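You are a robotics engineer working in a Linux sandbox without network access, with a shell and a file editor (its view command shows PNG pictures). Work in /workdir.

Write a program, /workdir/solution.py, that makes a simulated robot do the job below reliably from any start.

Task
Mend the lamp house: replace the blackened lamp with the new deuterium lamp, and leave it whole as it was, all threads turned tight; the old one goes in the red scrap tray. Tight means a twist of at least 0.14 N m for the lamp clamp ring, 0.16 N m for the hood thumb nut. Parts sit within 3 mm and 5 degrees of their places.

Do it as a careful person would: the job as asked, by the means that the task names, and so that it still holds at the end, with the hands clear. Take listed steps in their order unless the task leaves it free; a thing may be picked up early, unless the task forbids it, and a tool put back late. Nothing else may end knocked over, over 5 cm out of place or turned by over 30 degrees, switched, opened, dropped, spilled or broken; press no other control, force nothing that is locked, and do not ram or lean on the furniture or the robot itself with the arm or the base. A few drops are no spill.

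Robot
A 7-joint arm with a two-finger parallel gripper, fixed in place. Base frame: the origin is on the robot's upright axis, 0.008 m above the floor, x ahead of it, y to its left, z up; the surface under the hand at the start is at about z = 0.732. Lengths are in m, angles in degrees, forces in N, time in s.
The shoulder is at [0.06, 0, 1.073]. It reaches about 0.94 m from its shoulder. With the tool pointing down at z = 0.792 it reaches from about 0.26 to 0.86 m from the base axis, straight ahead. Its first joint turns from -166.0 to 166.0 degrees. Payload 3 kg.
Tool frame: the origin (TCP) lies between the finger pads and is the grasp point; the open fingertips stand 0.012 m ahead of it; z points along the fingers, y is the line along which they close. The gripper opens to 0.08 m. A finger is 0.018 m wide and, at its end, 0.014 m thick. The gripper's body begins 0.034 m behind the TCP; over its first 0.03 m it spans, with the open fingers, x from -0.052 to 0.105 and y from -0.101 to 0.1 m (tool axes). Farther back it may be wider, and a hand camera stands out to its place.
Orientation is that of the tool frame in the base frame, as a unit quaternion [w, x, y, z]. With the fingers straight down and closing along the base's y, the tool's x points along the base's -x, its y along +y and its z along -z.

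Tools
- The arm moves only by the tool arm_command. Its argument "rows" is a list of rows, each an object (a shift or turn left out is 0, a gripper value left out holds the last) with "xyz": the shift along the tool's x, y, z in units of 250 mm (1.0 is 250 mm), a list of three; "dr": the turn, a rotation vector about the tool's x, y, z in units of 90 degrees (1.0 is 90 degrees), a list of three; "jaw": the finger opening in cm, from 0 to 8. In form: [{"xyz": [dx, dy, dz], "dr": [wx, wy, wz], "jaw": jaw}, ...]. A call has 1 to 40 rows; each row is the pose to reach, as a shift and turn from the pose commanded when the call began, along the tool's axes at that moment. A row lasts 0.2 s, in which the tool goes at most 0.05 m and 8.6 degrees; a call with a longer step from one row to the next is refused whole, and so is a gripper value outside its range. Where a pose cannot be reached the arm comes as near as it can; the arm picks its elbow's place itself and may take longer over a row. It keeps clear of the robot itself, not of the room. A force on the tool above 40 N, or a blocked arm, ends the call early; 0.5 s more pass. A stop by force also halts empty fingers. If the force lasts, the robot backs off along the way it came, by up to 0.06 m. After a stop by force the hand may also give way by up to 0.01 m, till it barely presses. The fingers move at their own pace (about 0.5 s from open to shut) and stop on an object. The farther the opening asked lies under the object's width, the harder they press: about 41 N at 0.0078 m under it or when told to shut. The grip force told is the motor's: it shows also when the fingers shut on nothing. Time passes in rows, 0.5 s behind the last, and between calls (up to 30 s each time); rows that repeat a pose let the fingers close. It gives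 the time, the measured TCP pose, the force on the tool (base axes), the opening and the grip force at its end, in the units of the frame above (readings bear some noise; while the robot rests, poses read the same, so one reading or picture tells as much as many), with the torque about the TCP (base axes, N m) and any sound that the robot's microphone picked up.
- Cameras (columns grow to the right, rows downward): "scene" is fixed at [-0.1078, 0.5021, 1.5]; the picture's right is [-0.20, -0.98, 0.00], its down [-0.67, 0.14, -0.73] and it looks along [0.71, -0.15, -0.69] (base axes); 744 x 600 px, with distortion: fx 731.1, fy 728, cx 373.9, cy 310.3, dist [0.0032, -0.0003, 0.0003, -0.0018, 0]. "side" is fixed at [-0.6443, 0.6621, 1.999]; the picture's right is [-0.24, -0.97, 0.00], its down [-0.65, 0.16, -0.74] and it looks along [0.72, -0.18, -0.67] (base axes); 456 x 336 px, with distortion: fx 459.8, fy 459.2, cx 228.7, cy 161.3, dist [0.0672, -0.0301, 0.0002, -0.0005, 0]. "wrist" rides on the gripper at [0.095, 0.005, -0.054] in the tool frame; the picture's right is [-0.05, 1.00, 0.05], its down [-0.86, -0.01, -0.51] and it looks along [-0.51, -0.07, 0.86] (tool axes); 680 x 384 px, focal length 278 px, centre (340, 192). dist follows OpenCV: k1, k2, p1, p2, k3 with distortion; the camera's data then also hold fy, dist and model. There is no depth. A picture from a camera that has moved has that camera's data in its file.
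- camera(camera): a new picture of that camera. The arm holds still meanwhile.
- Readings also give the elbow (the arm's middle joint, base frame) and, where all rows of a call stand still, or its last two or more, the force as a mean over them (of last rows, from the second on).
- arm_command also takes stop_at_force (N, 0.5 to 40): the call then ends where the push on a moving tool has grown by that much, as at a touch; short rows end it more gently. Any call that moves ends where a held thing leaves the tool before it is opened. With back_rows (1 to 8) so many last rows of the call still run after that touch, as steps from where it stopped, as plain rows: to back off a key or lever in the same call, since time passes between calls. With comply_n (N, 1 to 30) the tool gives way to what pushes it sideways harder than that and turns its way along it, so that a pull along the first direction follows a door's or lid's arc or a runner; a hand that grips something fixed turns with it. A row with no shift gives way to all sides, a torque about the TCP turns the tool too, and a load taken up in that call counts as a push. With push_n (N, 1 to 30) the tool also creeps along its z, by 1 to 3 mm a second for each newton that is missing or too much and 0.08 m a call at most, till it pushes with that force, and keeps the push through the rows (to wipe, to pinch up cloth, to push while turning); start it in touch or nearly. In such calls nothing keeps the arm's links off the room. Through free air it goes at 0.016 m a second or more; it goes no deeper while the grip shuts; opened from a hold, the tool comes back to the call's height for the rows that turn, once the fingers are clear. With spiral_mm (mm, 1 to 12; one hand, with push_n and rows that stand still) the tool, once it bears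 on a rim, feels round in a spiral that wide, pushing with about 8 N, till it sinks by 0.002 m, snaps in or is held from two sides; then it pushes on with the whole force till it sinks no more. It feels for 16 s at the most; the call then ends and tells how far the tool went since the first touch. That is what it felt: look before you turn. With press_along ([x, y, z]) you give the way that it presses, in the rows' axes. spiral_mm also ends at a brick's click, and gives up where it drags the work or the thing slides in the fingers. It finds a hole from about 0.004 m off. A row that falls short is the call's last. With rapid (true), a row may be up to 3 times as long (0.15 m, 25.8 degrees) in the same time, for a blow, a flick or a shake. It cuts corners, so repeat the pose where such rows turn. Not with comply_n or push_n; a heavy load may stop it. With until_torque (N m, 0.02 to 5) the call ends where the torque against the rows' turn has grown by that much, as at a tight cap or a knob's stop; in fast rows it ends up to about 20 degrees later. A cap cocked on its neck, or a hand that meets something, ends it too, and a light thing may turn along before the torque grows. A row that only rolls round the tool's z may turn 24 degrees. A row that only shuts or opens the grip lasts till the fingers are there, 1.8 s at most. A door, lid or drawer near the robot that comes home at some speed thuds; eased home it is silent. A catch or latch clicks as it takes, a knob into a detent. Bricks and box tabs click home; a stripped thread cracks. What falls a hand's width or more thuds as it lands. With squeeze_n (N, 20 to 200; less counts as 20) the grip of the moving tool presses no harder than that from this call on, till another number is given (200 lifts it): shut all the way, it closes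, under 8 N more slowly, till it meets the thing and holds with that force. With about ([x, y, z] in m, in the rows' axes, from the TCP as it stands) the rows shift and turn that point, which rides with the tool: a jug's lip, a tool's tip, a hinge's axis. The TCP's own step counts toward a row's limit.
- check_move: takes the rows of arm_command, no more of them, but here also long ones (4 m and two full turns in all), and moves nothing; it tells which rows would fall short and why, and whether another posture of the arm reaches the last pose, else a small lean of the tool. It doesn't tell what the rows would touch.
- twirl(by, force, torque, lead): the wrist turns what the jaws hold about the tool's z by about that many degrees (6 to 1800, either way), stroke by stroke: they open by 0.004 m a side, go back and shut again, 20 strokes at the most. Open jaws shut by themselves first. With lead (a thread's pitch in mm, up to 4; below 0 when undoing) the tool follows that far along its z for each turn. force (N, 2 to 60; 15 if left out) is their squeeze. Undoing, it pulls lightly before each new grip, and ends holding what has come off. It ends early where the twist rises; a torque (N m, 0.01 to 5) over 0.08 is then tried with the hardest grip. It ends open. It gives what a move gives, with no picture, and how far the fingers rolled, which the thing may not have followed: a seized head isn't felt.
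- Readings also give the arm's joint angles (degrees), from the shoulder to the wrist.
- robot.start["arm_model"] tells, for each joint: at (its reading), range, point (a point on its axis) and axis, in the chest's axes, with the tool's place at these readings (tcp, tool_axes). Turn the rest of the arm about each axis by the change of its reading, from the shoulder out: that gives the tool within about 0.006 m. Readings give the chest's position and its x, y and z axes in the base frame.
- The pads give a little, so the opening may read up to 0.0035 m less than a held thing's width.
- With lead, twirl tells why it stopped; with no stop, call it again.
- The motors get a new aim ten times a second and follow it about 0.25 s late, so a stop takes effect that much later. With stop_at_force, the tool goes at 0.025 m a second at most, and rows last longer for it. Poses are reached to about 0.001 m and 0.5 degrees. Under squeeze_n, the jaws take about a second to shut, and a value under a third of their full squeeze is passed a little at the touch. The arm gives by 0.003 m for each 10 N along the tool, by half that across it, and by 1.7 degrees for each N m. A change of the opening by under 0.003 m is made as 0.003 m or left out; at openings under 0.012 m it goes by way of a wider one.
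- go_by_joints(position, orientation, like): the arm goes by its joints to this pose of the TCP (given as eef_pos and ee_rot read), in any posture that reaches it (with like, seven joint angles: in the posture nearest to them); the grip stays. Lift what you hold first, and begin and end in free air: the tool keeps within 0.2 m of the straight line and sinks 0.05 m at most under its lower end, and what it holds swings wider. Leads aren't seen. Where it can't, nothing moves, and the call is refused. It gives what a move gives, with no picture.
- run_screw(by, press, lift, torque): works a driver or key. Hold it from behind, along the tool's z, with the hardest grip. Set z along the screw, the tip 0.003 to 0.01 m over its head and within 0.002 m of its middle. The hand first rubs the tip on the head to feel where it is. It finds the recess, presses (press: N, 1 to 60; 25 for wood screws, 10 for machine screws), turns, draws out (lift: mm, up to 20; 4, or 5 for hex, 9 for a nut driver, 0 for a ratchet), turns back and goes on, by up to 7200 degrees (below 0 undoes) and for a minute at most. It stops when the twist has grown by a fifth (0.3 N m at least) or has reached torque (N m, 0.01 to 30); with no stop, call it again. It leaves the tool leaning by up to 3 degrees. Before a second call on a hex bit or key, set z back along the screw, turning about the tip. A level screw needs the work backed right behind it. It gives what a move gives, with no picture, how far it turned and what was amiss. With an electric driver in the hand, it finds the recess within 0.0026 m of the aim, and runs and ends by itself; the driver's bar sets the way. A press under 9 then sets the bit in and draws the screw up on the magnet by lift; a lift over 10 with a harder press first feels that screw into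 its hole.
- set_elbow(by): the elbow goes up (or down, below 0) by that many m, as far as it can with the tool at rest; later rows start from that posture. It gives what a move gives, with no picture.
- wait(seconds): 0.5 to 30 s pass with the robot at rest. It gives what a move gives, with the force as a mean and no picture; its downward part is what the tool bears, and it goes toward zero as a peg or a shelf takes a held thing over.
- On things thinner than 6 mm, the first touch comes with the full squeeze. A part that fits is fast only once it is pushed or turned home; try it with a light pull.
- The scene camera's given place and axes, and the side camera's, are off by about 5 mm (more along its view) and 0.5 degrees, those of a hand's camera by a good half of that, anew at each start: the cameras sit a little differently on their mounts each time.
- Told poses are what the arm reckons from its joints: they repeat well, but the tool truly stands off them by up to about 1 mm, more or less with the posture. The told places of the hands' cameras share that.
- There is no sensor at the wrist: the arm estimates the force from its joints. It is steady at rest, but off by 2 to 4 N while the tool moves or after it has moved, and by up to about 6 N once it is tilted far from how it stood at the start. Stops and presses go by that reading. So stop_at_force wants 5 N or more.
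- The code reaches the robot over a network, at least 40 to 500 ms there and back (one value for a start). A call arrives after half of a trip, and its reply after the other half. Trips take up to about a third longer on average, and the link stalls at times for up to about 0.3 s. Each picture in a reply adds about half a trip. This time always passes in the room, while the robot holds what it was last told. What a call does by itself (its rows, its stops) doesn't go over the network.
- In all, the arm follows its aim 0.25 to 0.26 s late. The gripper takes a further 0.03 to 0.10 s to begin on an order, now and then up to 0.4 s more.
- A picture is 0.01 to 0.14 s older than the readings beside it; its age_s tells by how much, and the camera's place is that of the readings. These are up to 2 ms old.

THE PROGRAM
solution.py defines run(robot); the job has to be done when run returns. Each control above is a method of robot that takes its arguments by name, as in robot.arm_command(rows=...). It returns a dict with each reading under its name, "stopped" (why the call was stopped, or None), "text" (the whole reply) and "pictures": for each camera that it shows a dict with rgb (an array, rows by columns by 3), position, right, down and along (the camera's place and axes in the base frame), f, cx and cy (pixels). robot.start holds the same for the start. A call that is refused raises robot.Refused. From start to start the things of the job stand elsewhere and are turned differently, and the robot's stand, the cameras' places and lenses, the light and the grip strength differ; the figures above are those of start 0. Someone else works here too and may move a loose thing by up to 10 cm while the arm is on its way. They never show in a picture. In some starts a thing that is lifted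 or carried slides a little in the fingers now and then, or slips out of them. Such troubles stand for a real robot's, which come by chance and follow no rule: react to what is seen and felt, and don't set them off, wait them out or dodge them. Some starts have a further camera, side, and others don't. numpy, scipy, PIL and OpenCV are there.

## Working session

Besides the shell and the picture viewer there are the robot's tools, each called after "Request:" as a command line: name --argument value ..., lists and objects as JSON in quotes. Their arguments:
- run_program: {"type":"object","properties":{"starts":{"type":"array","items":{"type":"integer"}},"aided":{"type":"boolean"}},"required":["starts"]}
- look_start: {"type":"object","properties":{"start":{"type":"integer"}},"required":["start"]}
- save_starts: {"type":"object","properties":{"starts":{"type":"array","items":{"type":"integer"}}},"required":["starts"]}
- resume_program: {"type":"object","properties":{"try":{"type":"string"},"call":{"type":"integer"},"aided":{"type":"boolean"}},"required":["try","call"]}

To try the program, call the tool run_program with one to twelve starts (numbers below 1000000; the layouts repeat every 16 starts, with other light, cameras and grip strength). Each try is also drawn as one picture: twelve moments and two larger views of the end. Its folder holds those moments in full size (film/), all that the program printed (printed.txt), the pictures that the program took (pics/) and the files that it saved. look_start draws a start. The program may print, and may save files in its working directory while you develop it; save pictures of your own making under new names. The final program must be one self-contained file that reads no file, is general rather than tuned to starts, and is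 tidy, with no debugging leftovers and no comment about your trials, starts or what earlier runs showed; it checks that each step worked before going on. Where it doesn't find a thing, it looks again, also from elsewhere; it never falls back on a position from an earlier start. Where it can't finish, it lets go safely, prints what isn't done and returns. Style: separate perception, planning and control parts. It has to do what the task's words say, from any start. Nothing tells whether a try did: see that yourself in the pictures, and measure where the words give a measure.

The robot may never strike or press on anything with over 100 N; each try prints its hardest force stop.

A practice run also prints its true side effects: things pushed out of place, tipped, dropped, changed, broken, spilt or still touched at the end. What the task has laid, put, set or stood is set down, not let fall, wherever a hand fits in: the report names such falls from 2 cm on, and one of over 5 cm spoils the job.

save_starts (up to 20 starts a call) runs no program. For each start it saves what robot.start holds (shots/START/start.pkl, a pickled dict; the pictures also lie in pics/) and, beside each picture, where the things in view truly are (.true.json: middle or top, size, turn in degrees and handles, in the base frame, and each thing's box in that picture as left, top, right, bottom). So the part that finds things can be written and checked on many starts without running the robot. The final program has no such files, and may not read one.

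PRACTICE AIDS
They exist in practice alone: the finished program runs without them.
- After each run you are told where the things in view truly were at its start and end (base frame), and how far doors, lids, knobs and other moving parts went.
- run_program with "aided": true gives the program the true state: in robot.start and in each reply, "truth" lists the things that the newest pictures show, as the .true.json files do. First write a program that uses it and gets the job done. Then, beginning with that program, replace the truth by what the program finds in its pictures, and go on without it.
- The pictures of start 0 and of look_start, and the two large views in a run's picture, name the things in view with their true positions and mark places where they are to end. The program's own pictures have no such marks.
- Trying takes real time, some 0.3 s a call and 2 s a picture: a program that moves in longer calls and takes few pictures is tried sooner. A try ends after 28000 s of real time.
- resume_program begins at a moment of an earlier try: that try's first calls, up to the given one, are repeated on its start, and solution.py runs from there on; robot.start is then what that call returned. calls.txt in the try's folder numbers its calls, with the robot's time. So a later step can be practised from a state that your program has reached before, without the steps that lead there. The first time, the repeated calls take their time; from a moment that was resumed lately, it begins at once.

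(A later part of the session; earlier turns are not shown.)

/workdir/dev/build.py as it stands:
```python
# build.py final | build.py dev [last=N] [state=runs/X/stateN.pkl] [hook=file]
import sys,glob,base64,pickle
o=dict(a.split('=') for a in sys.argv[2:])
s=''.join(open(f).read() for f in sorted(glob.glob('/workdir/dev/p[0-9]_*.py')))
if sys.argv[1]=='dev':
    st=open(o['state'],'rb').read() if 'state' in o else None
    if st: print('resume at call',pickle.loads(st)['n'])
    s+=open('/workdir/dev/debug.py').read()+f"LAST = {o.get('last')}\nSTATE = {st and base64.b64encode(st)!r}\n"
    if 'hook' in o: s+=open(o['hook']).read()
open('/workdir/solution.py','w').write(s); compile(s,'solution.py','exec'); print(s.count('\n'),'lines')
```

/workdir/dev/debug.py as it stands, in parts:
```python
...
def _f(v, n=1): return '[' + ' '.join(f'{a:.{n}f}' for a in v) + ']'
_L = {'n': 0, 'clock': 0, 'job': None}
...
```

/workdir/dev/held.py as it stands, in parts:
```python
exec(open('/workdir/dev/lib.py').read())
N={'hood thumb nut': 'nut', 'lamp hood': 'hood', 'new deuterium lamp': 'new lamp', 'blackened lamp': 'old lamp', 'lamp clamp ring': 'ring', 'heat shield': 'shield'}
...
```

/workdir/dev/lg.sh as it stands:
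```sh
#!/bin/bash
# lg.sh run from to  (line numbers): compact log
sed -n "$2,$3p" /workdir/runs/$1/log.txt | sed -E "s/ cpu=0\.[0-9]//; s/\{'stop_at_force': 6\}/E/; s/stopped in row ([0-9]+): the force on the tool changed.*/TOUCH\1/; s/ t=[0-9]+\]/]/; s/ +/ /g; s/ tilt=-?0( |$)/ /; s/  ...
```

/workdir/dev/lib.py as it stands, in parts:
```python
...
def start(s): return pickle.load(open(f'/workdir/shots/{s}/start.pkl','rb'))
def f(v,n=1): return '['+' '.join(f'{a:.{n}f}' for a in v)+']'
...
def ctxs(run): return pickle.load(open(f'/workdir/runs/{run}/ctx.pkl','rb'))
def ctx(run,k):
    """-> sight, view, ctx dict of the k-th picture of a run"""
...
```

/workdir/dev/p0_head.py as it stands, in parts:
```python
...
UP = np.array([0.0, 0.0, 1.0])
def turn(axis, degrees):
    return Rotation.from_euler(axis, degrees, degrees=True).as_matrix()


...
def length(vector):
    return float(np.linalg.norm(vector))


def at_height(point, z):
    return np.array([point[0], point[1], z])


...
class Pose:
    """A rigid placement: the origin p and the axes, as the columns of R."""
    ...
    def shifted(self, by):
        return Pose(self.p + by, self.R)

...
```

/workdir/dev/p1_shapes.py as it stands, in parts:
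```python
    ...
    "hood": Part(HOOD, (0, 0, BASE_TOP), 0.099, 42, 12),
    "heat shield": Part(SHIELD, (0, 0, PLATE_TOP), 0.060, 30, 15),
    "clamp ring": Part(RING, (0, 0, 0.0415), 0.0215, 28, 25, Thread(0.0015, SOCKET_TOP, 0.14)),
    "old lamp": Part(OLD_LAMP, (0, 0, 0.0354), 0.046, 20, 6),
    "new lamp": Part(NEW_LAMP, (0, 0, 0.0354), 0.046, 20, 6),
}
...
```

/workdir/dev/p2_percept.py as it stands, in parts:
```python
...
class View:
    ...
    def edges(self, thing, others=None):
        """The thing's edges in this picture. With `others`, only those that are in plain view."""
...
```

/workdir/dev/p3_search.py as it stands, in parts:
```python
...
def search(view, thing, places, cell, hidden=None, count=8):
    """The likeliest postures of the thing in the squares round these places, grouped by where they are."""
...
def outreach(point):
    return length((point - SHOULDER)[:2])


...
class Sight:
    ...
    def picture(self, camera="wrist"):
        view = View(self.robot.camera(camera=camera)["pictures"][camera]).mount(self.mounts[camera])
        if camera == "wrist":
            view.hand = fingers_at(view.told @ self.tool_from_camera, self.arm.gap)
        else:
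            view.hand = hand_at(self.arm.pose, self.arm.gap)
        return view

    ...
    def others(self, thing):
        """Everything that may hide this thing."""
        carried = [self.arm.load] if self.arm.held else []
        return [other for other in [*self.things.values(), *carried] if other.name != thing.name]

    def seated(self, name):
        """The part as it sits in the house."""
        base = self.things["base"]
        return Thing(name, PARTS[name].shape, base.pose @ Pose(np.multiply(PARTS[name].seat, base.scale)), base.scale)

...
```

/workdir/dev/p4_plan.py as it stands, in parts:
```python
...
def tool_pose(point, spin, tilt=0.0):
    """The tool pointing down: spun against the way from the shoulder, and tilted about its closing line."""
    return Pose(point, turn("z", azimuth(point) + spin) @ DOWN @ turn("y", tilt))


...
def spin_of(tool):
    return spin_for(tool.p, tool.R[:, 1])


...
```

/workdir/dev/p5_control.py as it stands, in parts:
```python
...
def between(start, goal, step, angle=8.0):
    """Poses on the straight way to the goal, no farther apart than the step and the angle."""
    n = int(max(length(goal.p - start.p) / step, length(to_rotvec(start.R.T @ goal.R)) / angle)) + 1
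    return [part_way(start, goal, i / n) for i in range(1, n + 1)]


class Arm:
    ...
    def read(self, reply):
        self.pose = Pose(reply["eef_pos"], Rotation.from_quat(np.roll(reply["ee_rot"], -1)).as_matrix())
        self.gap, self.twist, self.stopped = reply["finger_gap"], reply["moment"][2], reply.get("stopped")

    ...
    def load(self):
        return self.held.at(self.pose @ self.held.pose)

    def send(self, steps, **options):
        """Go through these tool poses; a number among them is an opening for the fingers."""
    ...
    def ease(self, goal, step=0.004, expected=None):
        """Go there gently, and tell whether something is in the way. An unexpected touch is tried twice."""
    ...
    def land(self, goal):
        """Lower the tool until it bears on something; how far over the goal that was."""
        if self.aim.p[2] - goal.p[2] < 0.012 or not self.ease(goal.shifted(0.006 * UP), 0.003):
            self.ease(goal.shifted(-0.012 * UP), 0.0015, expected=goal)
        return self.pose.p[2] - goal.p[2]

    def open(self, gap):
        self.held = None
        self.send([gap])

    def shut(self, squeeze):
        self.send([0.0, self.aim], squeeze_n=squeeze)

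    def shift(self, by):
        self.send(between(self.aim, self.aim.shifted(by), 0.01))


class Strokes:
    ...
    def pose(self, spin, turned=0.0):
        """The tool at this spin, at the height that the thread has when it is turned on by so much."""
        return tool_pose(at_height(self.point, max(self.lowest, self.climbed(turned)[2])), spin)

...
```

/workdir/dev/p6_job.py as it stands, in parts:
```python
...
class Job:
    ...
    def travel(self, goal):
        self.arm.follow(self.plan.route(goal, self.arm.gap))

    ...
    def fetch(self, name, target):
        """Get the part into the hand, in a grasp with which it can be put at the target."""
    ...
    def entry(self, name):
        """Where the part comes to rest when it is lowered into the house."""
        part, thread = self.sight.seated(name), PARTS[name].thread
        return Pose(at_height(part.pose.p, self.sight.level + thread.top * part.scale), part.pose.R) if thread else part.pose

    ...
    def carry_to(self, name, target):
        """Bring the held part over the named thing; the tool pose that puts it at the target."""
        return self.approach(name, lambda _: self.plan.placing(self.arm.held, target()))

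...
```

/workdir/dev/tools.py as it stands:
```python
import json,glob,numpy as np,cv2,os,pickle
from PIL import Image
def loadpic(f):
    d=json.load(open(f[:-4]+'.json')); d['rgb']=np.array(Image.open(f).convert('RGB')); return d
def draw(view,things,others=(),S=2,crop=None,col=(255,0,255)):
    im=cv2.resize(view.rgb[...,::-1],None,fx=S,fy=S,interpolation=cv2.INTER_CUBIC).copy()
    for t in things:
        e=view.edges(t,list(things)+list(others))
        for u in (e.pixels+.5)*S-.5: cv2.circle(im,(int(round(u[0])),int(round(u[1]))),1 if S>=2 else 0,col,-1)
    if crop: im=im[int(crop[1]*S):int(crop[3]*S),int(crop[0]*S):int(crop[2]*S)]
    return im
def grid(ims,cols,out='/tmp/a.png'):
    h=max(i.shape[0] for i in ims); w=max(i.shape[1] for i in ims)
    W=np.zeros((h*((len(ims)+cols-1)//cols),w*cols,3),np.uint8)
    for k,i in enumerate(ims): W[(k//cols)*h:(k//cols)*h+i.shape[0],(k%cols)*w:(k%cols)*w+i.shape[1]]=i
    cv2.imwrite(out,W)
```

```bash
cd /workdir && cat > dev/tw.py <<'E'
# twist readings during tightening: r=regrip, T=torque stop, s=small step, .=full stroke
import sys,re
for run in sys.argv[1:]:
    out=[];on=False
    for l in open(f'/workdir/runs/{run}/log.txt'):
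        if 'STEP' in l: st=l.split()[3]
        if 'sweep' in l: out=[]
        m=re.search(r'\. (\d+) (.*)Mz=(\S+) gap=(\S+) g=(\S+)',l)
        if m: out.append(('T' if 'stopped' in l else '.' if 'until' in l else 's' if m[1] in'12' else 'r')+str(round(float(m[3])*100))); g=m[5]
        if ' tighten ' in l: print(run[4:],st,'g',g,' '.join(out[-22:]),l.split('tighten')[1][:26].strip())
E
python3 dev/tw.py 017_start9 017_start12 017_start15 017_start4 017_start11 017_start8| cut -c1-200
```

```text
start9 8 g 23.3 r14 .4 r0 .-1 r0 .5 r1 .-1 r-2 .0 r-7 .7 r4 .-8 r-6 T-20 s29 s16 r0 s5 s32 s46 722.0922 -> 871.6628 cpu=
start9 11 g 41.3 r5 .-1 r-6 .10 r-5 .-2 r-3 .1 r18 .2 r3 .3 r8 .0 r-7 .-2 1452.1138 MISHAP the thre
start9 11 g 0.0 s-1 s-7 s-10 s4 s3 s-13 s2 s-2 s-6 s-12 s-17 s-4 s3 s-11 s-14 s-10 s-4 s-1 s-11 s-12 s-3 .-4 0.0000 MISHAP the thread
start9 11 g 40.9 r-3 .-8 r-18 T-20 s38 s45 s32 0.0000 -> 332.6439 cpu=0.
start9 12 g 40.7 r3 .-3 r0 .-1 r-2 .1 r3 .4 r6 .-9 r-2 .-8 r-1 .-5 r-2 .-1 1451.9892 MISHAP the thre
start9 12 g 41.2 r-2 T-22 s40 s49 s40 0.0000 -> 225.3661 cpu=0.
start12 8 g 21.7 r23 s19 r5 s25 r-3 s28 r11 s33 r-5 s20 r4 s23 r10 s25 r2 s18 r5 s29 r21 s23 r13 s44 886.2174 -> 1787.3922 cpu
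start12 11 g 38.8 r10 .6 r17 .17 r11 .14 r21 T0 s68 s58 s36 s31 s39 s36 s29 s24 s1 s12 s18 s8 s34 s52 1415.0795 -> 1986.1209 cp
start12 12 g 39.0 s13 .4 r-3 .3 r8 .9 r3 .13 r-2 .12 r-1 .-3 r18 T4 s45 s45 s45 1306.1888 -> 1947.8279 cp
start15 8 g 25.1 r-7 .12 r15 .20 r0 .29 r8 .15 r3 .-5 r7 .23 r8 T-4 s27 s30 r12 s47 s47 s31 r8 s44 973.2468 -> 1119.3209 cpu
start15 11 g 41.8 s8 .14 r-2 .-2 r8 .3 r10 .17 r17 .11 r15 .9 r8 T-7 s46 s47 s58 1550.1303 -> 2024.9387 cp
start15 12 g 41.0 .18 r10 .2 r4 .23 r5 .8 r22 T18 s47 s50 s33 s37 s28 s32 s17 s15 s11 s-7 s22 s40 s47 1586.3611 -> 2055.4118 cp
start4 8 g 25.5 .-11 r1 .-14 r-1 .-10 r-16 .-12 r-10 .1 r-22 .-15 r-6 .-11 r9 .-3 r0 .14 r-2 T6 s45 s51 s43 901.3916 -> 1109.7671 cpu
start4 11 g 39.2 .2 r-9 .-4 r-1 .-9 r1 .-1 r-8 .0 r-11 .-5 r-14 .-2 r0 .-8 r-9 T-4 s32 s14 s14 s27 s29 1993.9255 -> 2533.4672 cp
start4 12 g 39.0 .-14 r-7 .-2 r-1 .-7 r4 .-4 r-14 .-2 r2 .9 r-7 .1 r-6 .-10 r-4 T-13 s18 s25 s35 s35 s44 1994.0011 -> 2533.0755 cp
start11 8 g 26.3 .5 r1 .-3 r11 .-17 r-1 .3 r7 .6 r15 .-1 r1 .-3 r0 .-2 r13 .13 r1 T-33 s40 s38 s32 1090.0495 -> 1198.8938 cp
start11 11 g 34.3 r3 .3 r9 .7 r-2 .-11 r1 .-1 r-2 .3 r-2 .-15 r-3 .-7 r11 T-22 s44 s44 s52 1934.6673 -> 2214.1872 cp
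start11 12 g 34.5 .-3 r4 .-4 r-9 .15 r11 .-10 r8 .-4 r4 T-23 s18 s-2 s13 s13 s6 s26 s27 s39 s21 s46 s37 2114.2580 -> 2207.9007 cp
start8 8 g 24.9 .14 r8 .-9 r-8 .-16 r8 .12 r8 .7 r16 .13 r11 .12 r9 T-3 s22 s33 r2 s58 s33 s42 s39 866.1751 -> 890.7594 cpu=
```

```bash
cd /workdir && dev/lg.sh 017_start9 523 545 170 | grep -v "grasp\| fit " | cut -c1-175 | tail -13; for s in 2 4 9 11 12 15; do awk '/STEP/{st=$4} /sweep/{n=0} /\. [0-9]+ /{n++} /undo/{printf "%s:%d ", st, n}' runs/017_start$s/log.txt; echo -n "| "; done
```

```text
[330] . 9 E [440.0 543.3 876.7] spin=-87 e=[-0.5 0.4 -0.6] F=[-1.8 -0.2 0.7] Mz=0.0 gap=38.1 
[331] . 2 {'squeeze_n': 42} [439.8 543.0 877.0] spin=-87 e=[-0.7 0.1 -0.3] F=[-2.4 -1.2 0.3] Mz=-0.01 gap=24.2 g=41.3 
[331] take_hold right nut -> right nut@[440.4 542.8 861.6] yaw=-14.4 tilt=0.0
[331] sweep [0.44044721 0.54281633 0.8772113 ] 0.0332 -84.4086 -> (-96.4086, 209.5914)
[332] . 16 [440.0 543.7 877.4] spin=202 e=[-0.5 0.8 0.1] F=[-0.8 -0.5 0.6] Mz=-0.09 gap=33.2 
[333] . 39 {'until_torque': 0.3} [439.2 543.5 878.0] spin=-105 tilt=-1 e=[-1.3 0.6 0.7] F=[-1.7 -1.4 1.3] Mz=-0.04 gap=33.2 
[334] . 17 [440.9 543.4 879.1] spin=202 e=[0.4 0.5 1.8] F=[1.0 0.0 1.5] Mz=0.08 gap=24.0 g=41.1 
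[335] . 39 {'until_torque': 0.3} [439.8 541.9 878.2] spin=-95 e=[-0.7 -1.0 0.9] F=[-0.7 1.7 0.2] Mz=-0.01 gap=23.1 g=40.9 stopped in row 39: the torque grew by the amount
[336] . 17 [438.7 542.4 878.1] spin=202 tilt=-1 e=[-1.8 -0.5 0.8] F=[-1.6 -0.6 1.2] Mz=-0.03 gap=33.2 
[337] . 1 [438.7 542.3 878.1] spin=199 tilt=-1 e=[-1.8 -0.6 0.8] F=[-1.8 -0.6 1.5] Mz=-0.11 gap=33.2 
[338] . 1 [439.3 542.3 878.7] spin=196 tilt=-1 e=[-1.2 -0.6 1.4] F=[-1.8 -0.4 0.4] Mz=0.01 gap=33.2 
[339] . 1 [438.9 542.3 878.9] spin=193 tilt=-1 e=[-1.6 -0.6 1.6] F=[-1.8 -0.7 1.1] Mz=-0.08 gap=33.2 
[340] . 1 [439.1 542.2 878.9] spin=190 e=[-1.4 -0.7 1.6] F=[-1.4 -0.5 1.5] Mz=-0.01 gap=33.2 
1:9 2:9 5:28 | 1:7 2:9 5:33 | 1:8 2:7 5:25 | 1:6 2:8 5:36 | 1:7 2:5 5:28 | 1:6 2:7 5:36 | 
```

```bash
cd /workdir && dev/lg.sh 017_start8 458 520 170 | grep -v "grasp\|finds\|\] \. .*gap=79" | cut -c1-165 | head -48
```

```text
[301] PIC 49 wrist
[301] pick hood [429.4 581.2 766.7] spin=-111 tilt=180 -> None
[302] . 14 [188.0 541.4 902.0] spin=74 e=[-7.4 18.9 7.1] F=[-0.4 -0.2 -1.1] Mz=0.12 gap=0.0 g=33.5 stopped in row 4: the held thing left the tool; the commanded pose
[302] approach base MISHAP the hood slipped out of the fingers
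[302] insert hood MISHAP the hood slipped out of the fingers
[303] . 2 {'squeeze_n': 42} [188.2 541.3 902.0] spin=74 e=[0.0 0.0 0.0] F=[-0.5 -0.2 -0.7] Mz=0.09 gap=0.0 g=33.0 
[303] lose hood@[187.9 541.0 800.8] yaw=-29.5 tilt=0.4 -> None
[304] . 1 [188.2 541.3 901.9] spin=74 e=[0.0 0.0 -0.1] F=[-0.6 -0.4 -0.7] Mz=0.09 gap=12.1 
[305] . 1 [188.2 541.3 901.9] spin=74 e=[0.0 0.0 -0.1] F=[-0.3 -0.2 -0.7] Mz=0.09 gap=80.1 
[305] STEP 10 fit the hood
[306] . 4 [187.8 541.1 991.3] spin=90 e=[0.0 -0.2 0.1] F=[-1.0 -0.4 -2.7] Mz=-0.05 gap=80.1 
[307] PIC 50 wrist
[308] . 5 [188.2 598.6 866.1] spin=90 e=[-0.8 -0.2 -0.6] F=[0.4 -0.8 -2.1] Mz=0.21 gap=80.1 
[309] PIC 51 wrist
[310] . 8 [189.3 599.2 866.7] spin=190 e=[0.3 0.5 -0.0] F=[-1.1 -0.9 -1.5] Mz=-0.12 gap=80.1 
[311] PIC 52 wrist
[311] fit identify 0.93 hood d=[-0.6 -1.1 0.0] [0.0 0.0 0.1]
[311] inspect hood@[170.9 548.0 779.0] yaw=160.4 tilt=90.0 -> hood@[170.3 546.9 779.0] yaw=160.5 tilt=90.0 cpu=5.6
[311] look_for hood@[187.9 541.0 800.8] yaw=-29.5 tilt=0.4 -> hood@[170.3 546.9 779.0] yaw=160.5 tilt=90.0 cpu=10.3
[312] . 13 [208.1 655.8 826.4] spin=-7 tilt=35 e=[-1.1 -1.0 -0.3] F=[-0.9 0.3 -1.7] Mz=0.27 gap=80.1 [72 81 18 21 -13 113 9]
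[313] PIC 53 wrist
[313] fit track 0.92 hood d=[-0.2 0.6 0.0] [-0.0 0.0 -0.2]
[313] approach hood -> [204.3 643.2 779.0] spin=-7 tilt=35
[314] . 2 [209.4 655.3 826.5] spin=-7 tilt=35 e=[0.1 -1.9 0.4] F=[-0.6 -0.8 -1.2] Mz=0.07 gap=44.0 [72 81 18 21 -13 113 9]
[315] . 13 E [204.8 643.6 778.7] spin=-7 tilt=35 e=[0.5 0.4 -0.3] F=[-1.5 -1.0 -2.1] Mz=0.13 gap=44.0 [72 72 10 45 -5 99 8]
[316] . 2 {'squeeze_n': 42} [204.8 643.9 779.1] spin=-7 tilt=35 e=[0.5 0.7 0.1] F=[-1.0 -1.6 -0.9] Mz=0.07 gap=31.8 g=43.4 [72 72 10 45 -5 99 8]
[316] take_hold hood [429.4 581.2 766.7] spin=-111 tilt=180 -> hood@[170.1 547.5 779.0] yaw=-19.7 tilt=90.0
[317] PIC 54 wrist
[317] fit learn_grip 0.70 hood d=[0.1 0.0 0.1] [0.0 0.1 0.1]
[318] . 6 E [204.5 644.7 799.6] spin=-7 tilt=35 e=[0.2 1.5 0.6] F=[-0.3 -0.9 -5.7] Mz=-0.09 gap=31.8 g=43.4 [71 69 10 47 -5 99 9]
[319] PIC 55 wrist
[319] pick hood [429.4 581.2 766.7] spin=-111 tilt=180 -> None
[319] parking hood@[83.5 0.0 59.3] yaw=-90.0 tilt=125.3 -> [129.5 561.0 843.6] spin=0 tilt=-55
[320] . 14 [129.7 562.0 863.9] spin=-0 tilt=-54 e=[0.2 1.0 0.2] F=[2.3 0.2 -2.4] Mz=0.27 gap=31.8 g=42.8 [-2 75 73 137 -154 44 88]
[321] PIC 56 wrist
[322] . 5 E [130.0 561.3 850.1] spin=0 tilt=-54 e=[0.4 0.3 0.5] F=[0.5 0.0 -1.0] Mz=0.22 gap=31.8 g=42.8 [-2 76 71 136 -156 44 88]
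[323] . 12 E [129.4 561.3 843.7] spin=-0 tilt=-55 e=[-0.2 0.3 -0.0] F=[0.1 0.4 1.8] Mz=0.24 gap=31.8 g=43.1 TOUCH7
[323] land [129.5 561.0 843.6] spin=0 tilt=-55 -> 0.0001
[324] . 1 [130.5 561.1 843.7] spin=0 tilt=-55 e=[0.9 0.1 -0.0] F=[-0.2 -0.1 2.2] Mz=0.15 gap=44.9 [-2 76 70 136 -157 45 89]
[325] . 11 E [128.1 543.7 879.2] spin=0 tilt=-55 e=[0.8 0.9 -0.0] F=[1.1 -1.3 -0.3] Mz=0.05 gap=44.9 [-6 73 75 141 -153 45 88]
[326] park -> None
[328] PIC 57 wrist
[328] fit track 0.90 hood d=[0.3 -0.1 0.0] [0.0 -0.0 -0.1]
[328] approach hood -> [129.5 561.3 842.8] spin=90 
[329] . 2 [129.9 562.2 877.7] spin=90 e=[0.4 0.8 -0.1] F=[0.2 -0.7 -0.4] Mz=0.07 gap=30.6 
[330] . 9 E [129.5 561.6 842.7] spin=90 e=[0.0 0.2 -0.1] F=[0.1 0.0 -1.2] Mz=0.25 gap=30.6 
[331] . 2 {'squeeze_n': 42} [129.5 561.6 842.6] spin=90 e=[0.0 0.2 -0.2] F=[0.9 -0.2 -0.7] Mz=0.19 gap=17.9 g=43.0 
[331] take_hold hood [429.4 581.2 766.7] spin=-111 tilt=180 -> hood@[129.5 561.3 741.2] yaw=-7.2 tilt=0.0
```

```bash
cd /workdir && dev/lg.sh 017_start8 521 575 170 | grep -v "grasp\|finds\|\] \. " | cut -c1-150 | head -24; cat > /tmp/t1.py <<'E'
exec(open('/workdir/dev/lib.py').read())
import inspect
ims=[]
for k in (60,62):
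    S,v,c=ctx('017_start8',k)
    im=v.rgb.copy()
    for t in [S.things['base'],*([S.arm.load] if S.arm.held else []),S.things['heat shield']]:
        for x,y in np.round(v.edges(t,S.others(t)).pixels).astype(int): im[y,x]=(255,0,0)
    ims.append(im); print([(t['name'][-6:],t['centre'],t['yaw']) for t in c['truth'] if 'centre' in t], f(S.things['base'].pose.p*1e3),S.things['base'].pose.yaw)
cv2.imwrite('/tmp/a.png',np.hstack(ims)[...,::-1])
E
python3 /tmp/t1.py
```

```text
[336] PIC 60 wrist
[336] fit follow_house 0.39 base d=[0.5 0.3 0.0] [0.0 0.0 -0.4]
[336] fit follow_house 0.39 base d=[0.5 0.3 0.0] [0.0 0.0 -0.4]
[336] follow_house -> False
[336] approach base MISHAP the lamp house is not seen in its place
[336] insert hood MISHAP the lamp house is not seen in its place
[337] parking hood@[0.3 -0.3 101.5] yaw=0.1 tilt=180.0 -> [129.1 561.0 842.7] spin=75 
[339] PIC 61 wrist
[341] land [129.1 561.0 842.7] spin=75 -> -0.0003
[344] park -> None
[346] PIC 62 wrist
[346] fit follow_house 0.88 base d=[-0.3 0.0 0.0] [0.0 0.0 0.0]
[346] fit follow_house 0.19 base d=[2.0 0.5 0.0] [0.0 0.0 0.6]
[346] fit follow_house 0.20 base d=[2.7 3.4 0.0] [0.0 0.0 -2.5]
[346] fit follow_house 0.29 base d=[-0.3 0.4 0.0] [0.0 0.0 -2.2]
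[346] fit follow_house 0.36 base d=[4.3 -4.5 0.0] [0.0 0.0 3.3]
[346] fit follow_house 0.88 base d=[-0.3 0.0 0.0] [0.0 0.0 8.0]
[346] fit follow_house 0.88 base d=[-0.3 0.0 0.0] [0.0 0.0 0.0]
[346] fit follow_house 0.88 base d=[-0.3 0.0 0.0] [0.0 0.0 -7.9]
[346] fit follow_house 0.36 base d=[2.1 2.1 0.0] [0.0 0.0 -0.6]
[346] fit follow_house 0.25 base d=[0.7 3.9 0.0] [0.0 0.0 -2.2]
[346] fit follow_house 0.20 base d=[0.4 3.1 0.0] [0.0 0.0 2.1]
[346] fit follow_house 0.19 base d=[-0.1 3.0 0.0] [0.0 0.0 -5.5]
[346] STEP 10 fit the hood
[('m lamp', [0.429, 0.582, 0.81], -111.0), ('shield', [0.43, 0.582, 0.81], -54.0), ('p hood', [0.429, 0.582, 0.937], -53.0), ('p ring', [0.429, 0.582, 0.794], 51.0), ('mb nut', [0.289, 0.482, 0.751], 168.0), ('mb nut', [0.469, 0.362, 0.751], 166.0), ('e base', [0.431, 0.579, 0.801], -53.0), ('eaflet', [0.587, 0.797, 0.872], -43.0), ('holder', [0.203, 0.752, 0.754], -22.0), ('p tray', [0.691, 0.466, 0.757], -27.0)] [429.4 581.2 741.2] -53.11282183595224
[('m lamp', [0.429, 0.582, 0.81], -111.0), ('shield', [0.43, 0.582, 0.81], -54.0), ('p hood', [0.129, 0.562, 0.796], -22.0), ('p ring', [0.429, 0.582, 0.794], 51.0), ('mb nut', [0.289, 0.482, 0.751], 168.0), ('mb nut', [0.469, 0.362, 0.751], 166.0), ('e base', [0.431, 0.579, 0.801], -53.0), ('eaflet', [0.587, 0.797, 0.872], -43.0), ('holder', [0.203, 0.752, 0.754], -22.0), ('p tray', [0.691, 0.466, 0.757], -27.0)] [429.4 581.2 741.2] -53.11282183595224
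```

View /tmp/a.png

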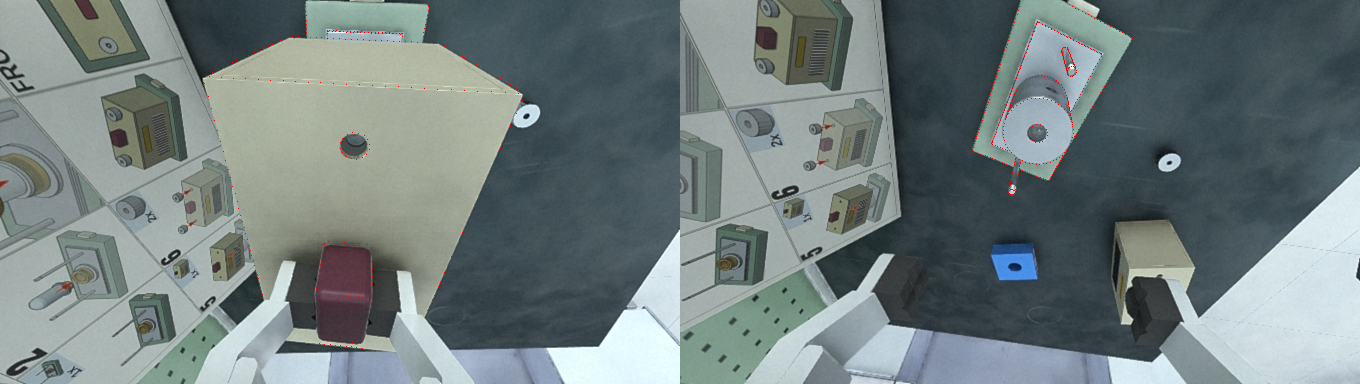

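```bash
cd /workdir && for r in runs/016_start* runs/017_start*; do grep -H -B1 "held thing left" $r/log.txt | grep -v "^--" | sed -E "s/runs\/(01.)_start([0-9]+)\/log.txt./\1.\2 /; s/ +/ /g; s/e=\[[^]]*\] F=\[[^]]*\] Mz=\S+//; s/the held thing.*//; s/\{'stop_at_force': 6\}/E/; s/cpu=.*//" | cut -c1-130; done | head -40; dev/lg.sh 017_start10 205 222 150 | grep -v " fit " | tail -11
```

```text
016.5 [32 t=104] undo -> None 
016.5 [33 t=106] . 7 E [613.6 149.7 896.7] spin=209 tilt=0  gap=0.0 g=28.3 stopped in row 5: 
016.5 [406 t=1090] pick hood [628.8 99.4 770.5] spin=-83 tilt=180 -> None 
016.5 [407 t=1092] . 14 [450.2 253.7 913.3] spin=92 tilt=-0  gap=0.0 g=24.9 stopped in row 3: 
016.5 [486 t=1306] pick left nut [613.2 150.1 861.8] spin=-88 tilt=180 -> None 
016.5 [487 t=1309] . 10 [515.1 104.9 866.8] spin=149 tilt=1  gap=0.0 g=28.4 stopped in row 5: 
016.5 [577 t=1452] pick left nut [613.2 150.1 861.8] spin=-88 tilt=180 -> None 
016.5 [578 t=1455] . 10 [494.5 94.5 851.1] spin=121 tilt=1  gap=0.0 g=26.4 stopped in row 4: 
017.1 [529 t=1633] . 8 [573.2 519.1 809.8] spin=-66 tilt=-0  gap=44.1 g=23.5 
017.1 [530 t=1637] . 8 [573.1 519.4 814.0] spin=-66 tilt=-0  gap=31.6 g=0.1 stopped in row 8: 
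017.10 [133 t=362] fit learn_grip 0.88 clamp ring d=[-0.1 -0.0 -1.5] [0.0 -0.0 -0.0]
017.10 [134 t=364] . 17 E [522.9 505.3 823.6] spin=39 tilt=0  gap=30.8 g=0.0 stopped in row 5: 
017.2 [578 t=1112] pick right nut [648.1 406.1 849.4] spin=-74 tilt=180 -> None 
017.2 [579 t=1115] . 10 [648.5 375.0 888.1] spin=129 tilt=-0  gap=0.0 g=29.0 stopped in row 8: 
017.8 [301 t=562] pick hood [429.4 581.2 766.7] spin=-111 tilt=180 -> None 
017.8 [302 t=564] . 14 [188.0 541.4 902.0] spin=74 tilt=-0  gap=0.0 g=33.5 stopped in row 4: 
[132] . 10 [523.1 504.8 804.2] spin=39 e=[-0.3 0.3 -0.3] F=[0.1 -1.2 -0.3] Mz=0.05 gap=43.2 g=20.8 
[132] undo -> None
[133] PIC 24 wrist clamp ring:true-est=[-0 -1 -2] tilt 0/0
[134] . 17 E [522.9 505.3 823.6] spin=39 e=[-0.5 0.8 0.0] F=[-1.3 -0.1 1.6] Mz=0.16 gap=30.8 stopped in row 5: the held thing left the tool; the comma
[134] pick clamp ring MISHAP the clamp ring slipped out of the fingers
[135] . 2 {'squeeze_n': 28} [523.0 505.3 823.6] spin=39 e=[-0.4 0.8 0.0] F=[-1.3 -0.1 1.6] Mz=0.15 gap=24.8 g=25.4 
[136] . 13 E [523.0 505.2 827.6] spin=39 e=[-0.4 0.7 0.0] F=[-2.0 -0.5 0.7] Mz=0.19 gap=24.8 g=24.4 TOUCH3
[137] . 12 E [522.9 505.1 827.7] spin=39 e=[-0.5 0.6 0.0] F=[-1.0 -1.2 1.3] Mz=0.21 gap=24.8 g=24.4 TOUCH2
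[138] . 2 {'squeeze_n': 28} [522.8 505.0 827.6] spin=39 e=[-0.6 0.5 -0.1] F=[-1.1 -1.2 1.8] Mz=0.21 gap=24.8 g=24.8 
[139] . 12 E [522.8 505.2 873.1] spin=39 e=[-0.6 0.7 0.4] F=[-1.2 0.6 -0.1] Mz=0.02 gap=24.8 g=24.9 
[139] parking clamp ring@[0.0 -0.0 20.3] yaw=-28.0 tilt=179.7 -> [563.7 184.7 754.8] spin=45 
```

```bash
cd /workdir && cat > /tmp/t1.py <<'E'
exec(open('/workdir/dev/lib.py').read())
import re
for s in (1,2,3,4,7,8,9,10,11,12,13,15):
    C=ctxs(f'017_start{s}'); T={}
    for c in C[:7]:
        for t in c['truth']: T.setdefault(t['name'],t)
    b,h,n=T['lamp house base'],T['lamp hood'],T['hood thumb nut']
    sc=[t for t in C[8]['things'] if t[0]=='base'][0][4]
    L=open(f'/workdir/runs/017_start{s}/log.txt').read().split('STEP')
    zs=[]
    for st in (2,3):
        seg=L[st].split('sweep')[1].split('undo')[0]
        zs.append(' '.join(f"{float(m[2])-C[8]['level']*1e3-124.6*sc:.1f}" for m in re.findall(r'\. \d+ +\[(\S+) (\S+) (\S+)\]',seg)))
    ring=[t for c in C for t in c['truth'] if 'ring' in t['name']][0]
    print(s,f"lev {C[8]['level']*1e3:.1f} sc {sc:.3f}",b['foot_top_z'],b['size'][2],'nut',n['foot_top_z'],'ring',ring['foot_top_z'],'|',zs[0],'|',zs[1])
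E
python3 /tmp/t1.py
```

```text
1 lev 739.2 sc 1.012 [0.74, 0.856] 0.116 nut [0.85, 0.866] ring [0.781, 0.8] | 0.8 1.4 1.8 3.3 3.7 7.5 | 1.1 1.8 2.9 3.4 4.5 8.5
2 lev 732.5 sc 1.017 [0.732, 0.85] 0.118 nut [0.844, 0.861] ring [0.774, 0.793] | 0.9 1.5 2.3 2.8 3.4 4.6 5.4 6.6 10.8 | -0.0 0.4 2.0 3.3 4.0 5.1 5.2 6.5 10.9
3 lev 731.9 sc 0.960 [0.731, 0.842] 0.112 nut [0.836, 0.852] ring [0.771, 0.788] | 0.6 1.7 2.8 3.4 4.1 4.8 9.5 | 2.7 3.4 4.3 5.1 9.0
4 lev 733.3 sc 0.991 [0.734, 0.848] 0.114 nut [0.843, 0.859] ring [0.775, 0.793] | 2.7 3.6 4.2 4.9 5.9 6.6 9.7 | 1.3 1.6 2.8 3.3 4.5 5.3 5.7 7.1 10.9
7 lev 742.9 sc 0.982 [0.744, 0.857] 0.112 nut [0.85, 0.866] ring [0.784, 0.802] | 0.6 1.2 2.0 2.6 4.2 4.4 5.4 10.0 | 0.8 1.8 2.2 2.9 4.5 5.2 6.3 9.6
8 lev 741.2 sc 1.026 [0.742, 0.86] 0.118 nut [0.854, 0.871] ring [0.784, 0.803] | 1.5 2.4 3.1 3.8 4.7 9.0 | 1.8 2.9 3.4 4.5 8.5
9 lev 747.5 sc 1.041 [0.749, 0.868] 0.118 nut [0.861, 0.878] ring [0.791, 0.81] | 1.2 2.2 3.4 3.8 4.5 5.8 6.2 10.4 | 2.5 3.0 4.4 5.4 5.9 6.3 10.9
10 lev 734.5 sc 0.987 [0.735, 0.848] 0.113 nut [0.842, 0.858] ring [0.775, 0.794] | 0.4 1.7 2.0 3.1 4.3 5.1 5.3 9.5 | 1.0 2.2 2.8 3.8 5.2 5.1 6.3 10.6
11 lev 734.9 sc 0.997 [0.735, 0.85] 0.115 nut [0.845, 0.862] ring [0.776, 0.794] | 2.7 3.5 4.3 5.0 6.1 10.4 | 0.8 2.1 2.6 4.2 4.8 5.4 6.3 10.3
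12 lev 742.4 sc 1.017 [0.743, 0.859] 0.116 nut [0.853, 0.869] ring [0.785, 0.803] | -0.6 1.4 1.9 2.1 3.2 3.5 9.1 | 1.7 2.6 3.4 4.1 9.3
13 lev 729.4 sc 1.006 [0.73, 0.846] 0.115 nut [0.842, 0.858] ring [0.772, 0.79] | 2.5 2.5 3.6 4.8 5.9 6.5 11.0 | 1.5 2.7 3.1 3.7 5.0 5.8 10.1
15 lev 738.1 sc 0.963 [0.739, 0.85] 0.111 nut [0.845, 0.861] ring [0.778, 0.796] | 2.2 2.8 3.4 4.2 5.7 9.3 | 1.5 2.0 3.5 4.0 4.4 6.0 9.3
```

```bash
cd /workdir && cat > dev/h1.py <<'E'
def _exp(self, name):
    sight, arm, rb = self.sight, self.arm, self.arm.robot
    seat = sight.seated(name); top = self.entry(name).p; shift = np.zeros(3)
    for spin in (129, 39):
        tool = tool_pose(at_height(top, seat.pose.p[2] + 0.0135), spin)
        self.travel(tool.shifted(.03 * UP)); arm.open(0.02); arm.ease(tool); free = []
        for _ in range(3): arm.send([tool] * 2); free.append((arm.pose.p - tool.p) @ tool.R[:, 1])
        arm.shut(42); held = []
        for _ in range(3): arm.send([tool] * 2); held.append((arm.pose.p - tool.p) @ tool.R[:, 1])
        print('stud', spin, _f(tool.R[:, 1], 2), _f(np.array(free) * 1e3), _f(np.array(held) * 1e3), arm.gap, _L['reply']['wrist_force'])
        shift += np.mean(held) * tool.R[:, 1]
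        arm.open(0.02); arm.shift(.03 * UP)
    arm.open(.08); stud = top + shift; print('shift', _f(shift * 1e3))
    self.fetch(name, lambda: self.entry(name))
    tool = self.carry_to("base", lambda: self.entry(name))
    tool = tool.shifted(stud - self.entry(name).p); held = arm.held
    def pull(before=()):
        last = before[-1] if before else arm.aim
        arm.send([*before, *[last.shifted(0.0035 * UP)] * 2], rapid=True); return arm.pose.p[2] - last.p[2] < 0.002, last
    def arc(p, a): return [Pose(p.p, turn('z', x) @ p.R) for x in np.linspace(0, a, 8)]
    def release(p):
        for _ in range(4):
            arm.send([p, p]); s = spin_of(p)
            if s > 100:
                arm.held = None; arm.send([.033, *arc(p, -120), 0.0], rapid=True); p = arm.aim; arm.held = held
            on, p = pull(arc(p, 100))
            if not on: break
        arm.shift(.004 * UP); return _
    def goto(goal): arm.send(between(arm.aim, Pose(at_height(goal.p, tool.p[2] + .008), goal.R), .01) + [Pose(at_height(goal.p, tool.p[2] + .008), goal.R)])
    for yaw, radii in ((0, (0, .0007, .0014, .0021)), (180, (.0007, .0014, .0021)), (90, (.0007, .0014, .0021)), (270, (.0007, .0014, .0021))):
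        for r in radii:
            goal = tool.shifted(turn('z', yaw)[:, 0] * r); goto(goal); h = arm.land(goal)
            at = _f((arm.pose.p - tool.p) * 1e3); F = _L['reply']['wrist_force']; p = arm.aim
            a, _ = pull(); b = None
            if not a:
                arm.land(goal); at += _f((arm.pose.p - tool.p) * 1e3); b, p = pull(arc(arm.aim, -150))
            print(yaw, r * 1e3, at, F, 'noturn', a, 'turn', b, 'release', release(p) if a or b else arm.shift(.004 * UP))
            if not (a or b) and r > 0.001: break
        sight.picture()
    for off in ((.0025, 0, 0), (0, -.003, 0)):
        goal = tool.shifted(off); goto(goal); arm.land(goal)
        arm.send([arm.aim] * 2, push_n=8, spiral_mm=4); arm.aim = arm.pose
        print('spiral', _f((arm.pose.p - tool.p) * 1e3), _L['reply']['text'][:330]); p = arm.aim
        a, _ = pull(); print(a, release(p) if a else arm.shift(.004 * UP)); sight.picture()
    raise SystemExit
def HOOK(job, i): pass
Job.put_on = _exp
def run(robot):
    try: Job(robot).run()
    except SystemExit: pass
E
python3 dev/build.py dev state=runs/017_start2/state11.pkl hook=dev/h1.py last=12
```

```text
resume at call 399
1943 lines
```

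Request:
resume_program --try "017_start2" --call 399 --aided true

```text
start 2: the program ran to its end; ended at 1129 s after 181 calls; force stops 0; side effects: lh nut is still touched; picture: runs/018_start2/film.png
truly, at the start (base frame, m): new deuterium lamp middle [0.39, 0.463, 0.748], turned 123.0 degrees; lamp hood middle [0.607, 0.44, 0.812], turned -39.0 degrees; hood thumb nut middle [0.565, 0.474, 0.852], turned -39.0 degrees; hood thumb nut middle [0.649, 0.407, 0.852], turned -39.0 degrees; red scrap tray top [0.838, 0.281, 0.736], turned -49.0 degrees
truly, at the end (base frame, m): new deuterium lamp middle [0.607, 0.438, 0.801], turned 39.0 degrees; lamp hood middle [0.608, 0.438, 0.812], turned -40.0 degrees; hood thumb nut middle [0.468, 0.322, 0.741], turned -179.0 degrees; hood thumb nut middle [0.649, 0.404, 0.867], turned -89.0 degrees; blackened lamp middle [0.84, 0.281, 0.769], turned 151.0 degrees; red scrap tray top [0.839, 0.281, 0.736], turned -49.0 degrees; lamp house base middle [0.61, 0.436, 0.791], turned -40.0 degrees; leaflet middle [0.68, 0.64, 0.862], turned -47.0 degrees; red scrap tray middle [0.839, 0.281, 0.747], turned -49.0 degrees; lamp holder middle [0.451, 0.548, 0.744], turned -36.0 degrees
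11@399/828s stud 129 [-0.28 -0.96 0.00] [-0.1 -0.1 -0.1] [0.2 0.2 0.2] 0.0051 [0.0, -2.2, 1.0]
stud 39 [-0.96 0.28 0.00] [0.1 0.1 0.1] [-0.6 -0.7 -0.7] 0.0051 [3.1, -2.0, 0.7]
shift [0.5 -0.4 0.0]
0 0.0 [-0.5 -0.1 1.6][-0.5 -0.2 1.7] [0.9, -0.5, -1.4] noturn False turn True release 1
0 0.7 [0.4 -0.4 2.0][0.6 -0.4 2.1] [0.7, -0.1, 0.9] noturn False turn True release 1
0 1.4 [0.7 -0.3 2.2][0.9 -0.1 2.1] [0.5, 0.5, 0.7] noturn False turn True release 1
0 2.1 [1.9 -0.5 2.5][2.0 -0.4 2.6] [-0.4, -1.7, 1.9] noturn False turn True release 1
180 0.7 [0.9 -0.9 2.7][-0.2 -0.5 2.5] [3.5, 0.9, 0.8] noturn False turn True release 0
180 1.4 [-1.4 -0.7 2.7][-1.2 -0.4 2.8] [1.1, -0.6, 0.2] noturn False turn True release 1
180 2.1 [-2.0 -0.6 2.6][-2.0 -0.4 2.7] [0.9, -1.4, 1.2] noturn False turn True release 1
90 0.7 [0.1 0.6 2.5][-0.3 0.4 2.4] [1.0, -0.1, 1.2] noturn False turn False release None
90 1.4 [-0.1 1.7 2.7][-0.3 1.8 2.4] [-0.1, -0.4, 1.6] noturn False turn False release None
270 0.7 [-0.1 -0.3 2.4][-0.2 -0.4 2.3] [-0.6, -0.6, 0.6] noturn False turn False release None
270 1.4 [0.2 -2.9 2.9][-0.4 -2.0 3.3] [-1.2, -4.1, 1.9] noturn False turn True release 1
270 2.1 [-0.1 -2.3 3.3][0.1 -2.0 3.5] [0.7, -1.1, 1.4] noturn False turn True release 1
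spiral [0.0 -2.3 2.7] clock: 1115.7
eef_pos: [0.6482, 0.4036, 0.8674]
ee_rot: [-0.001, 0.99, -0.144, 0.0]
wrist_force: [0.1, 1.3, 0.2]
mean force: [-1.45, -0.06, 7.43]
moment: [-0.16, -0.13, -0.11]
finger_gap: 0.023
grip_force: 41.9
joint angles: [-6.0, 61.1, 57.5, 83.0, -54.0, 65.8, -102.9]
elbow: [0.3641, 0.0382, 1.1871]
joints allow a turn about t
False None
spiral [0.6 -2.6 3.0] clock: 1126.8
eef_pos: [0.6488, 0.4033, 0.8677]
ee_rot: [-0.001, 0.989, -0.149, 0.001]
wrist_force: [1.8, 1.7, 0.1]
mean force: [0.11, -0.4, 8.12]
moment: [0.05, 0.05, -0.18]
finger_gap: 0.023
grip_force: 42.0
joint angles: [-5.7, 60.6, 56.7, 83.0, -53.3, 65.4, -102.8]
elbow: [0.3629, 0.0389, 1.189]
joints allow a turn about the
False None
```

```bash
cd /workdir
cat > /tmp/t1.py <<'E'
exec(open('/workdir/dev/lib.py').read())
for s in (1,2,3,4,7,8,9,10,11,12,13,15):
    C=ctxs(f'017_start{s}'); T={}; N=[]
    for c in C[:7]:
        for t in c['truth']: T.setdefault(t['name'],t)
    N=[t for t in C[3]['truth'] if 'nut' in t['name']]
    b,h=T['lamp house base'],T['lamp hood']
    E={t[0]:t for t in C[7]['things']}; sc=E['base'][4]
    l=T.get('new deuterium lamp')
    print(s,f"sc {sc:.3f}",f(np.array(h['size'])/[.1358,.0736,.105],3),f(np.array(b['size'][:2])/[.174,.1],3),'nuts true',round(length(np.subtract(N[0]['centre'],N[1]['centre'])[:2])/.1048,3),'est',round(length(np.subtract(E['left nut'][2],E['right nut'][2])[:2])/.1048,3),'top',round((h['foot_top_z'][1]-b['foot_top_z'][0])/.1298,3), 'lamp out',l and round(outreach(np.array(l['centre'])),3), round(outreach(np.array(E['new lamp'][2])),3),'house',round(outreach(np.array(E['base'][2])),3),'tray',round(outreach(np.array(E['tray'][2])),3))
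E
python3 /tmp/t1.py; grep -A12 "joints allow" runs/018_start2/printed.txt | head -3; python3 - <<'E'
import pickle; print(pickle.load(open('/workdir/shots/0/start.pkl','rb')).keys()); print(pickle.load(open('/workdir/shots/0/start.pkl','rb'))['text'][-500:])
E
```

```text
1 sc 1.012 [1.009 1.019 1.010] [1.011 1.020] nuts true 1.008 est 1.012 top 1.009 lamp out 0.683 0.682 house 0.73 tray 0.803
2 sc 1.017 [1.024 1.033 1.019] [1.023 1.030] nuts true 1.025 est 1.018 top 1.032 lamp out 0.569 0.6 house 0.702 tray 0.829
3 sc 0.960 [0.972 0.978 0.971] [0.971 0.980] nuts true 0.972 est 0.96 top 0.971 lamp out 0.542 0.543 house 0.621 tray 0.732
4 sc 0.991 [0.994 0.992 0.990] [0.989 1.000] nuts true 0.992 est 0.992 top 0.994 lamp out 0.598 0.598 house 0.694 tray 0.744
7 sc 0.982 [0.979 0.978 0.971] [0.971 0.980] nuts true 0.97 est 0.982 top 0.978 lamp out 0.9 0.904 house 0.716 tray 0.794
8 sc 1.026 [1.024 1.033 1.019] [1.023 1.040] nuts true 1.023 est 1.025 top 1.032 lamp out 0.69 0.689 house 0.689 tray 0.782
9 sc 1.041 [1.031 1.033 1.029] [1.029 1.040] nuts true 1.03 est 1.04 top 1.032 lamp out 0.845 0.846 house 0.645 tray 0.764
10 sc 0.987 [0.987 0.992 0.981] [0.983 0.990] nuts true 0.986 est 0.986 top 0.986 lamp out 0.681 0.676 house 0.685 tray 0.747
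11 sc 0.997 [1.001 1.005 1.000] [0.994 1.010] nuts true 0.993 est 0.997 top 1.002 lamp out 0.73 0.727 house 0.723 tray 0.799
12 sc 1.017 [1.009 1.005 1.010] [1.006 1.020] nuts true 1.0 est 1.015 top 1.009 lamp out 0.725 0.728 house 0.691 tray 0.721
13 sc 1.006 [1.001 1.005 1.000] [1.000 1.010] nuts true 1.006 est 1.005 top 1.009 lamp out 0.726 0.728 house 0.692 tray 0.78
15 sc 0.963 [0.965 0.965 0.962] [0.966 0.970] nuts true 0.968 est 0.963 top 0.963 lamp out 0.801 0.802 house 0.742 tray 0.833
joints allow a turn about t
False None
spiral [0.6 -2.6 3.0] clock: 1126.8
dict_keys(['stopped', 'text', 'clock', 'eef_pos', 'ee_rot', 'wrist_force', 'moment', 'finger_gap', 'grip_force', 'joint angles', 'elbow', 'chest position', 'chest axes', 'pictures', 'arm_model'])
clock: 0.0
eef_pos: [0.4504, 0.0609, 1.0448]
ee_rot: [0.0, 0.0, 1.0, 0.0]
wrist_force: [0.0, -0.1, 0.0]
moment: [0.03, 0.01, 0.0]
finger_gap: 0.0799
grip_force: 0.0
joint angles: [7.8, -25.0, 1.0, 148.4, 0.5, 56.6, 8.5]
elbow: [0.0022, -0.0071, 1.3941]
chest position: [-0.0001, 0.0001, 1.0729]
chest axes: [[1.0, 0.0, 0.0], [0.0, 1.0, 0.0], [0.0, 0.0, 1.0]]
```

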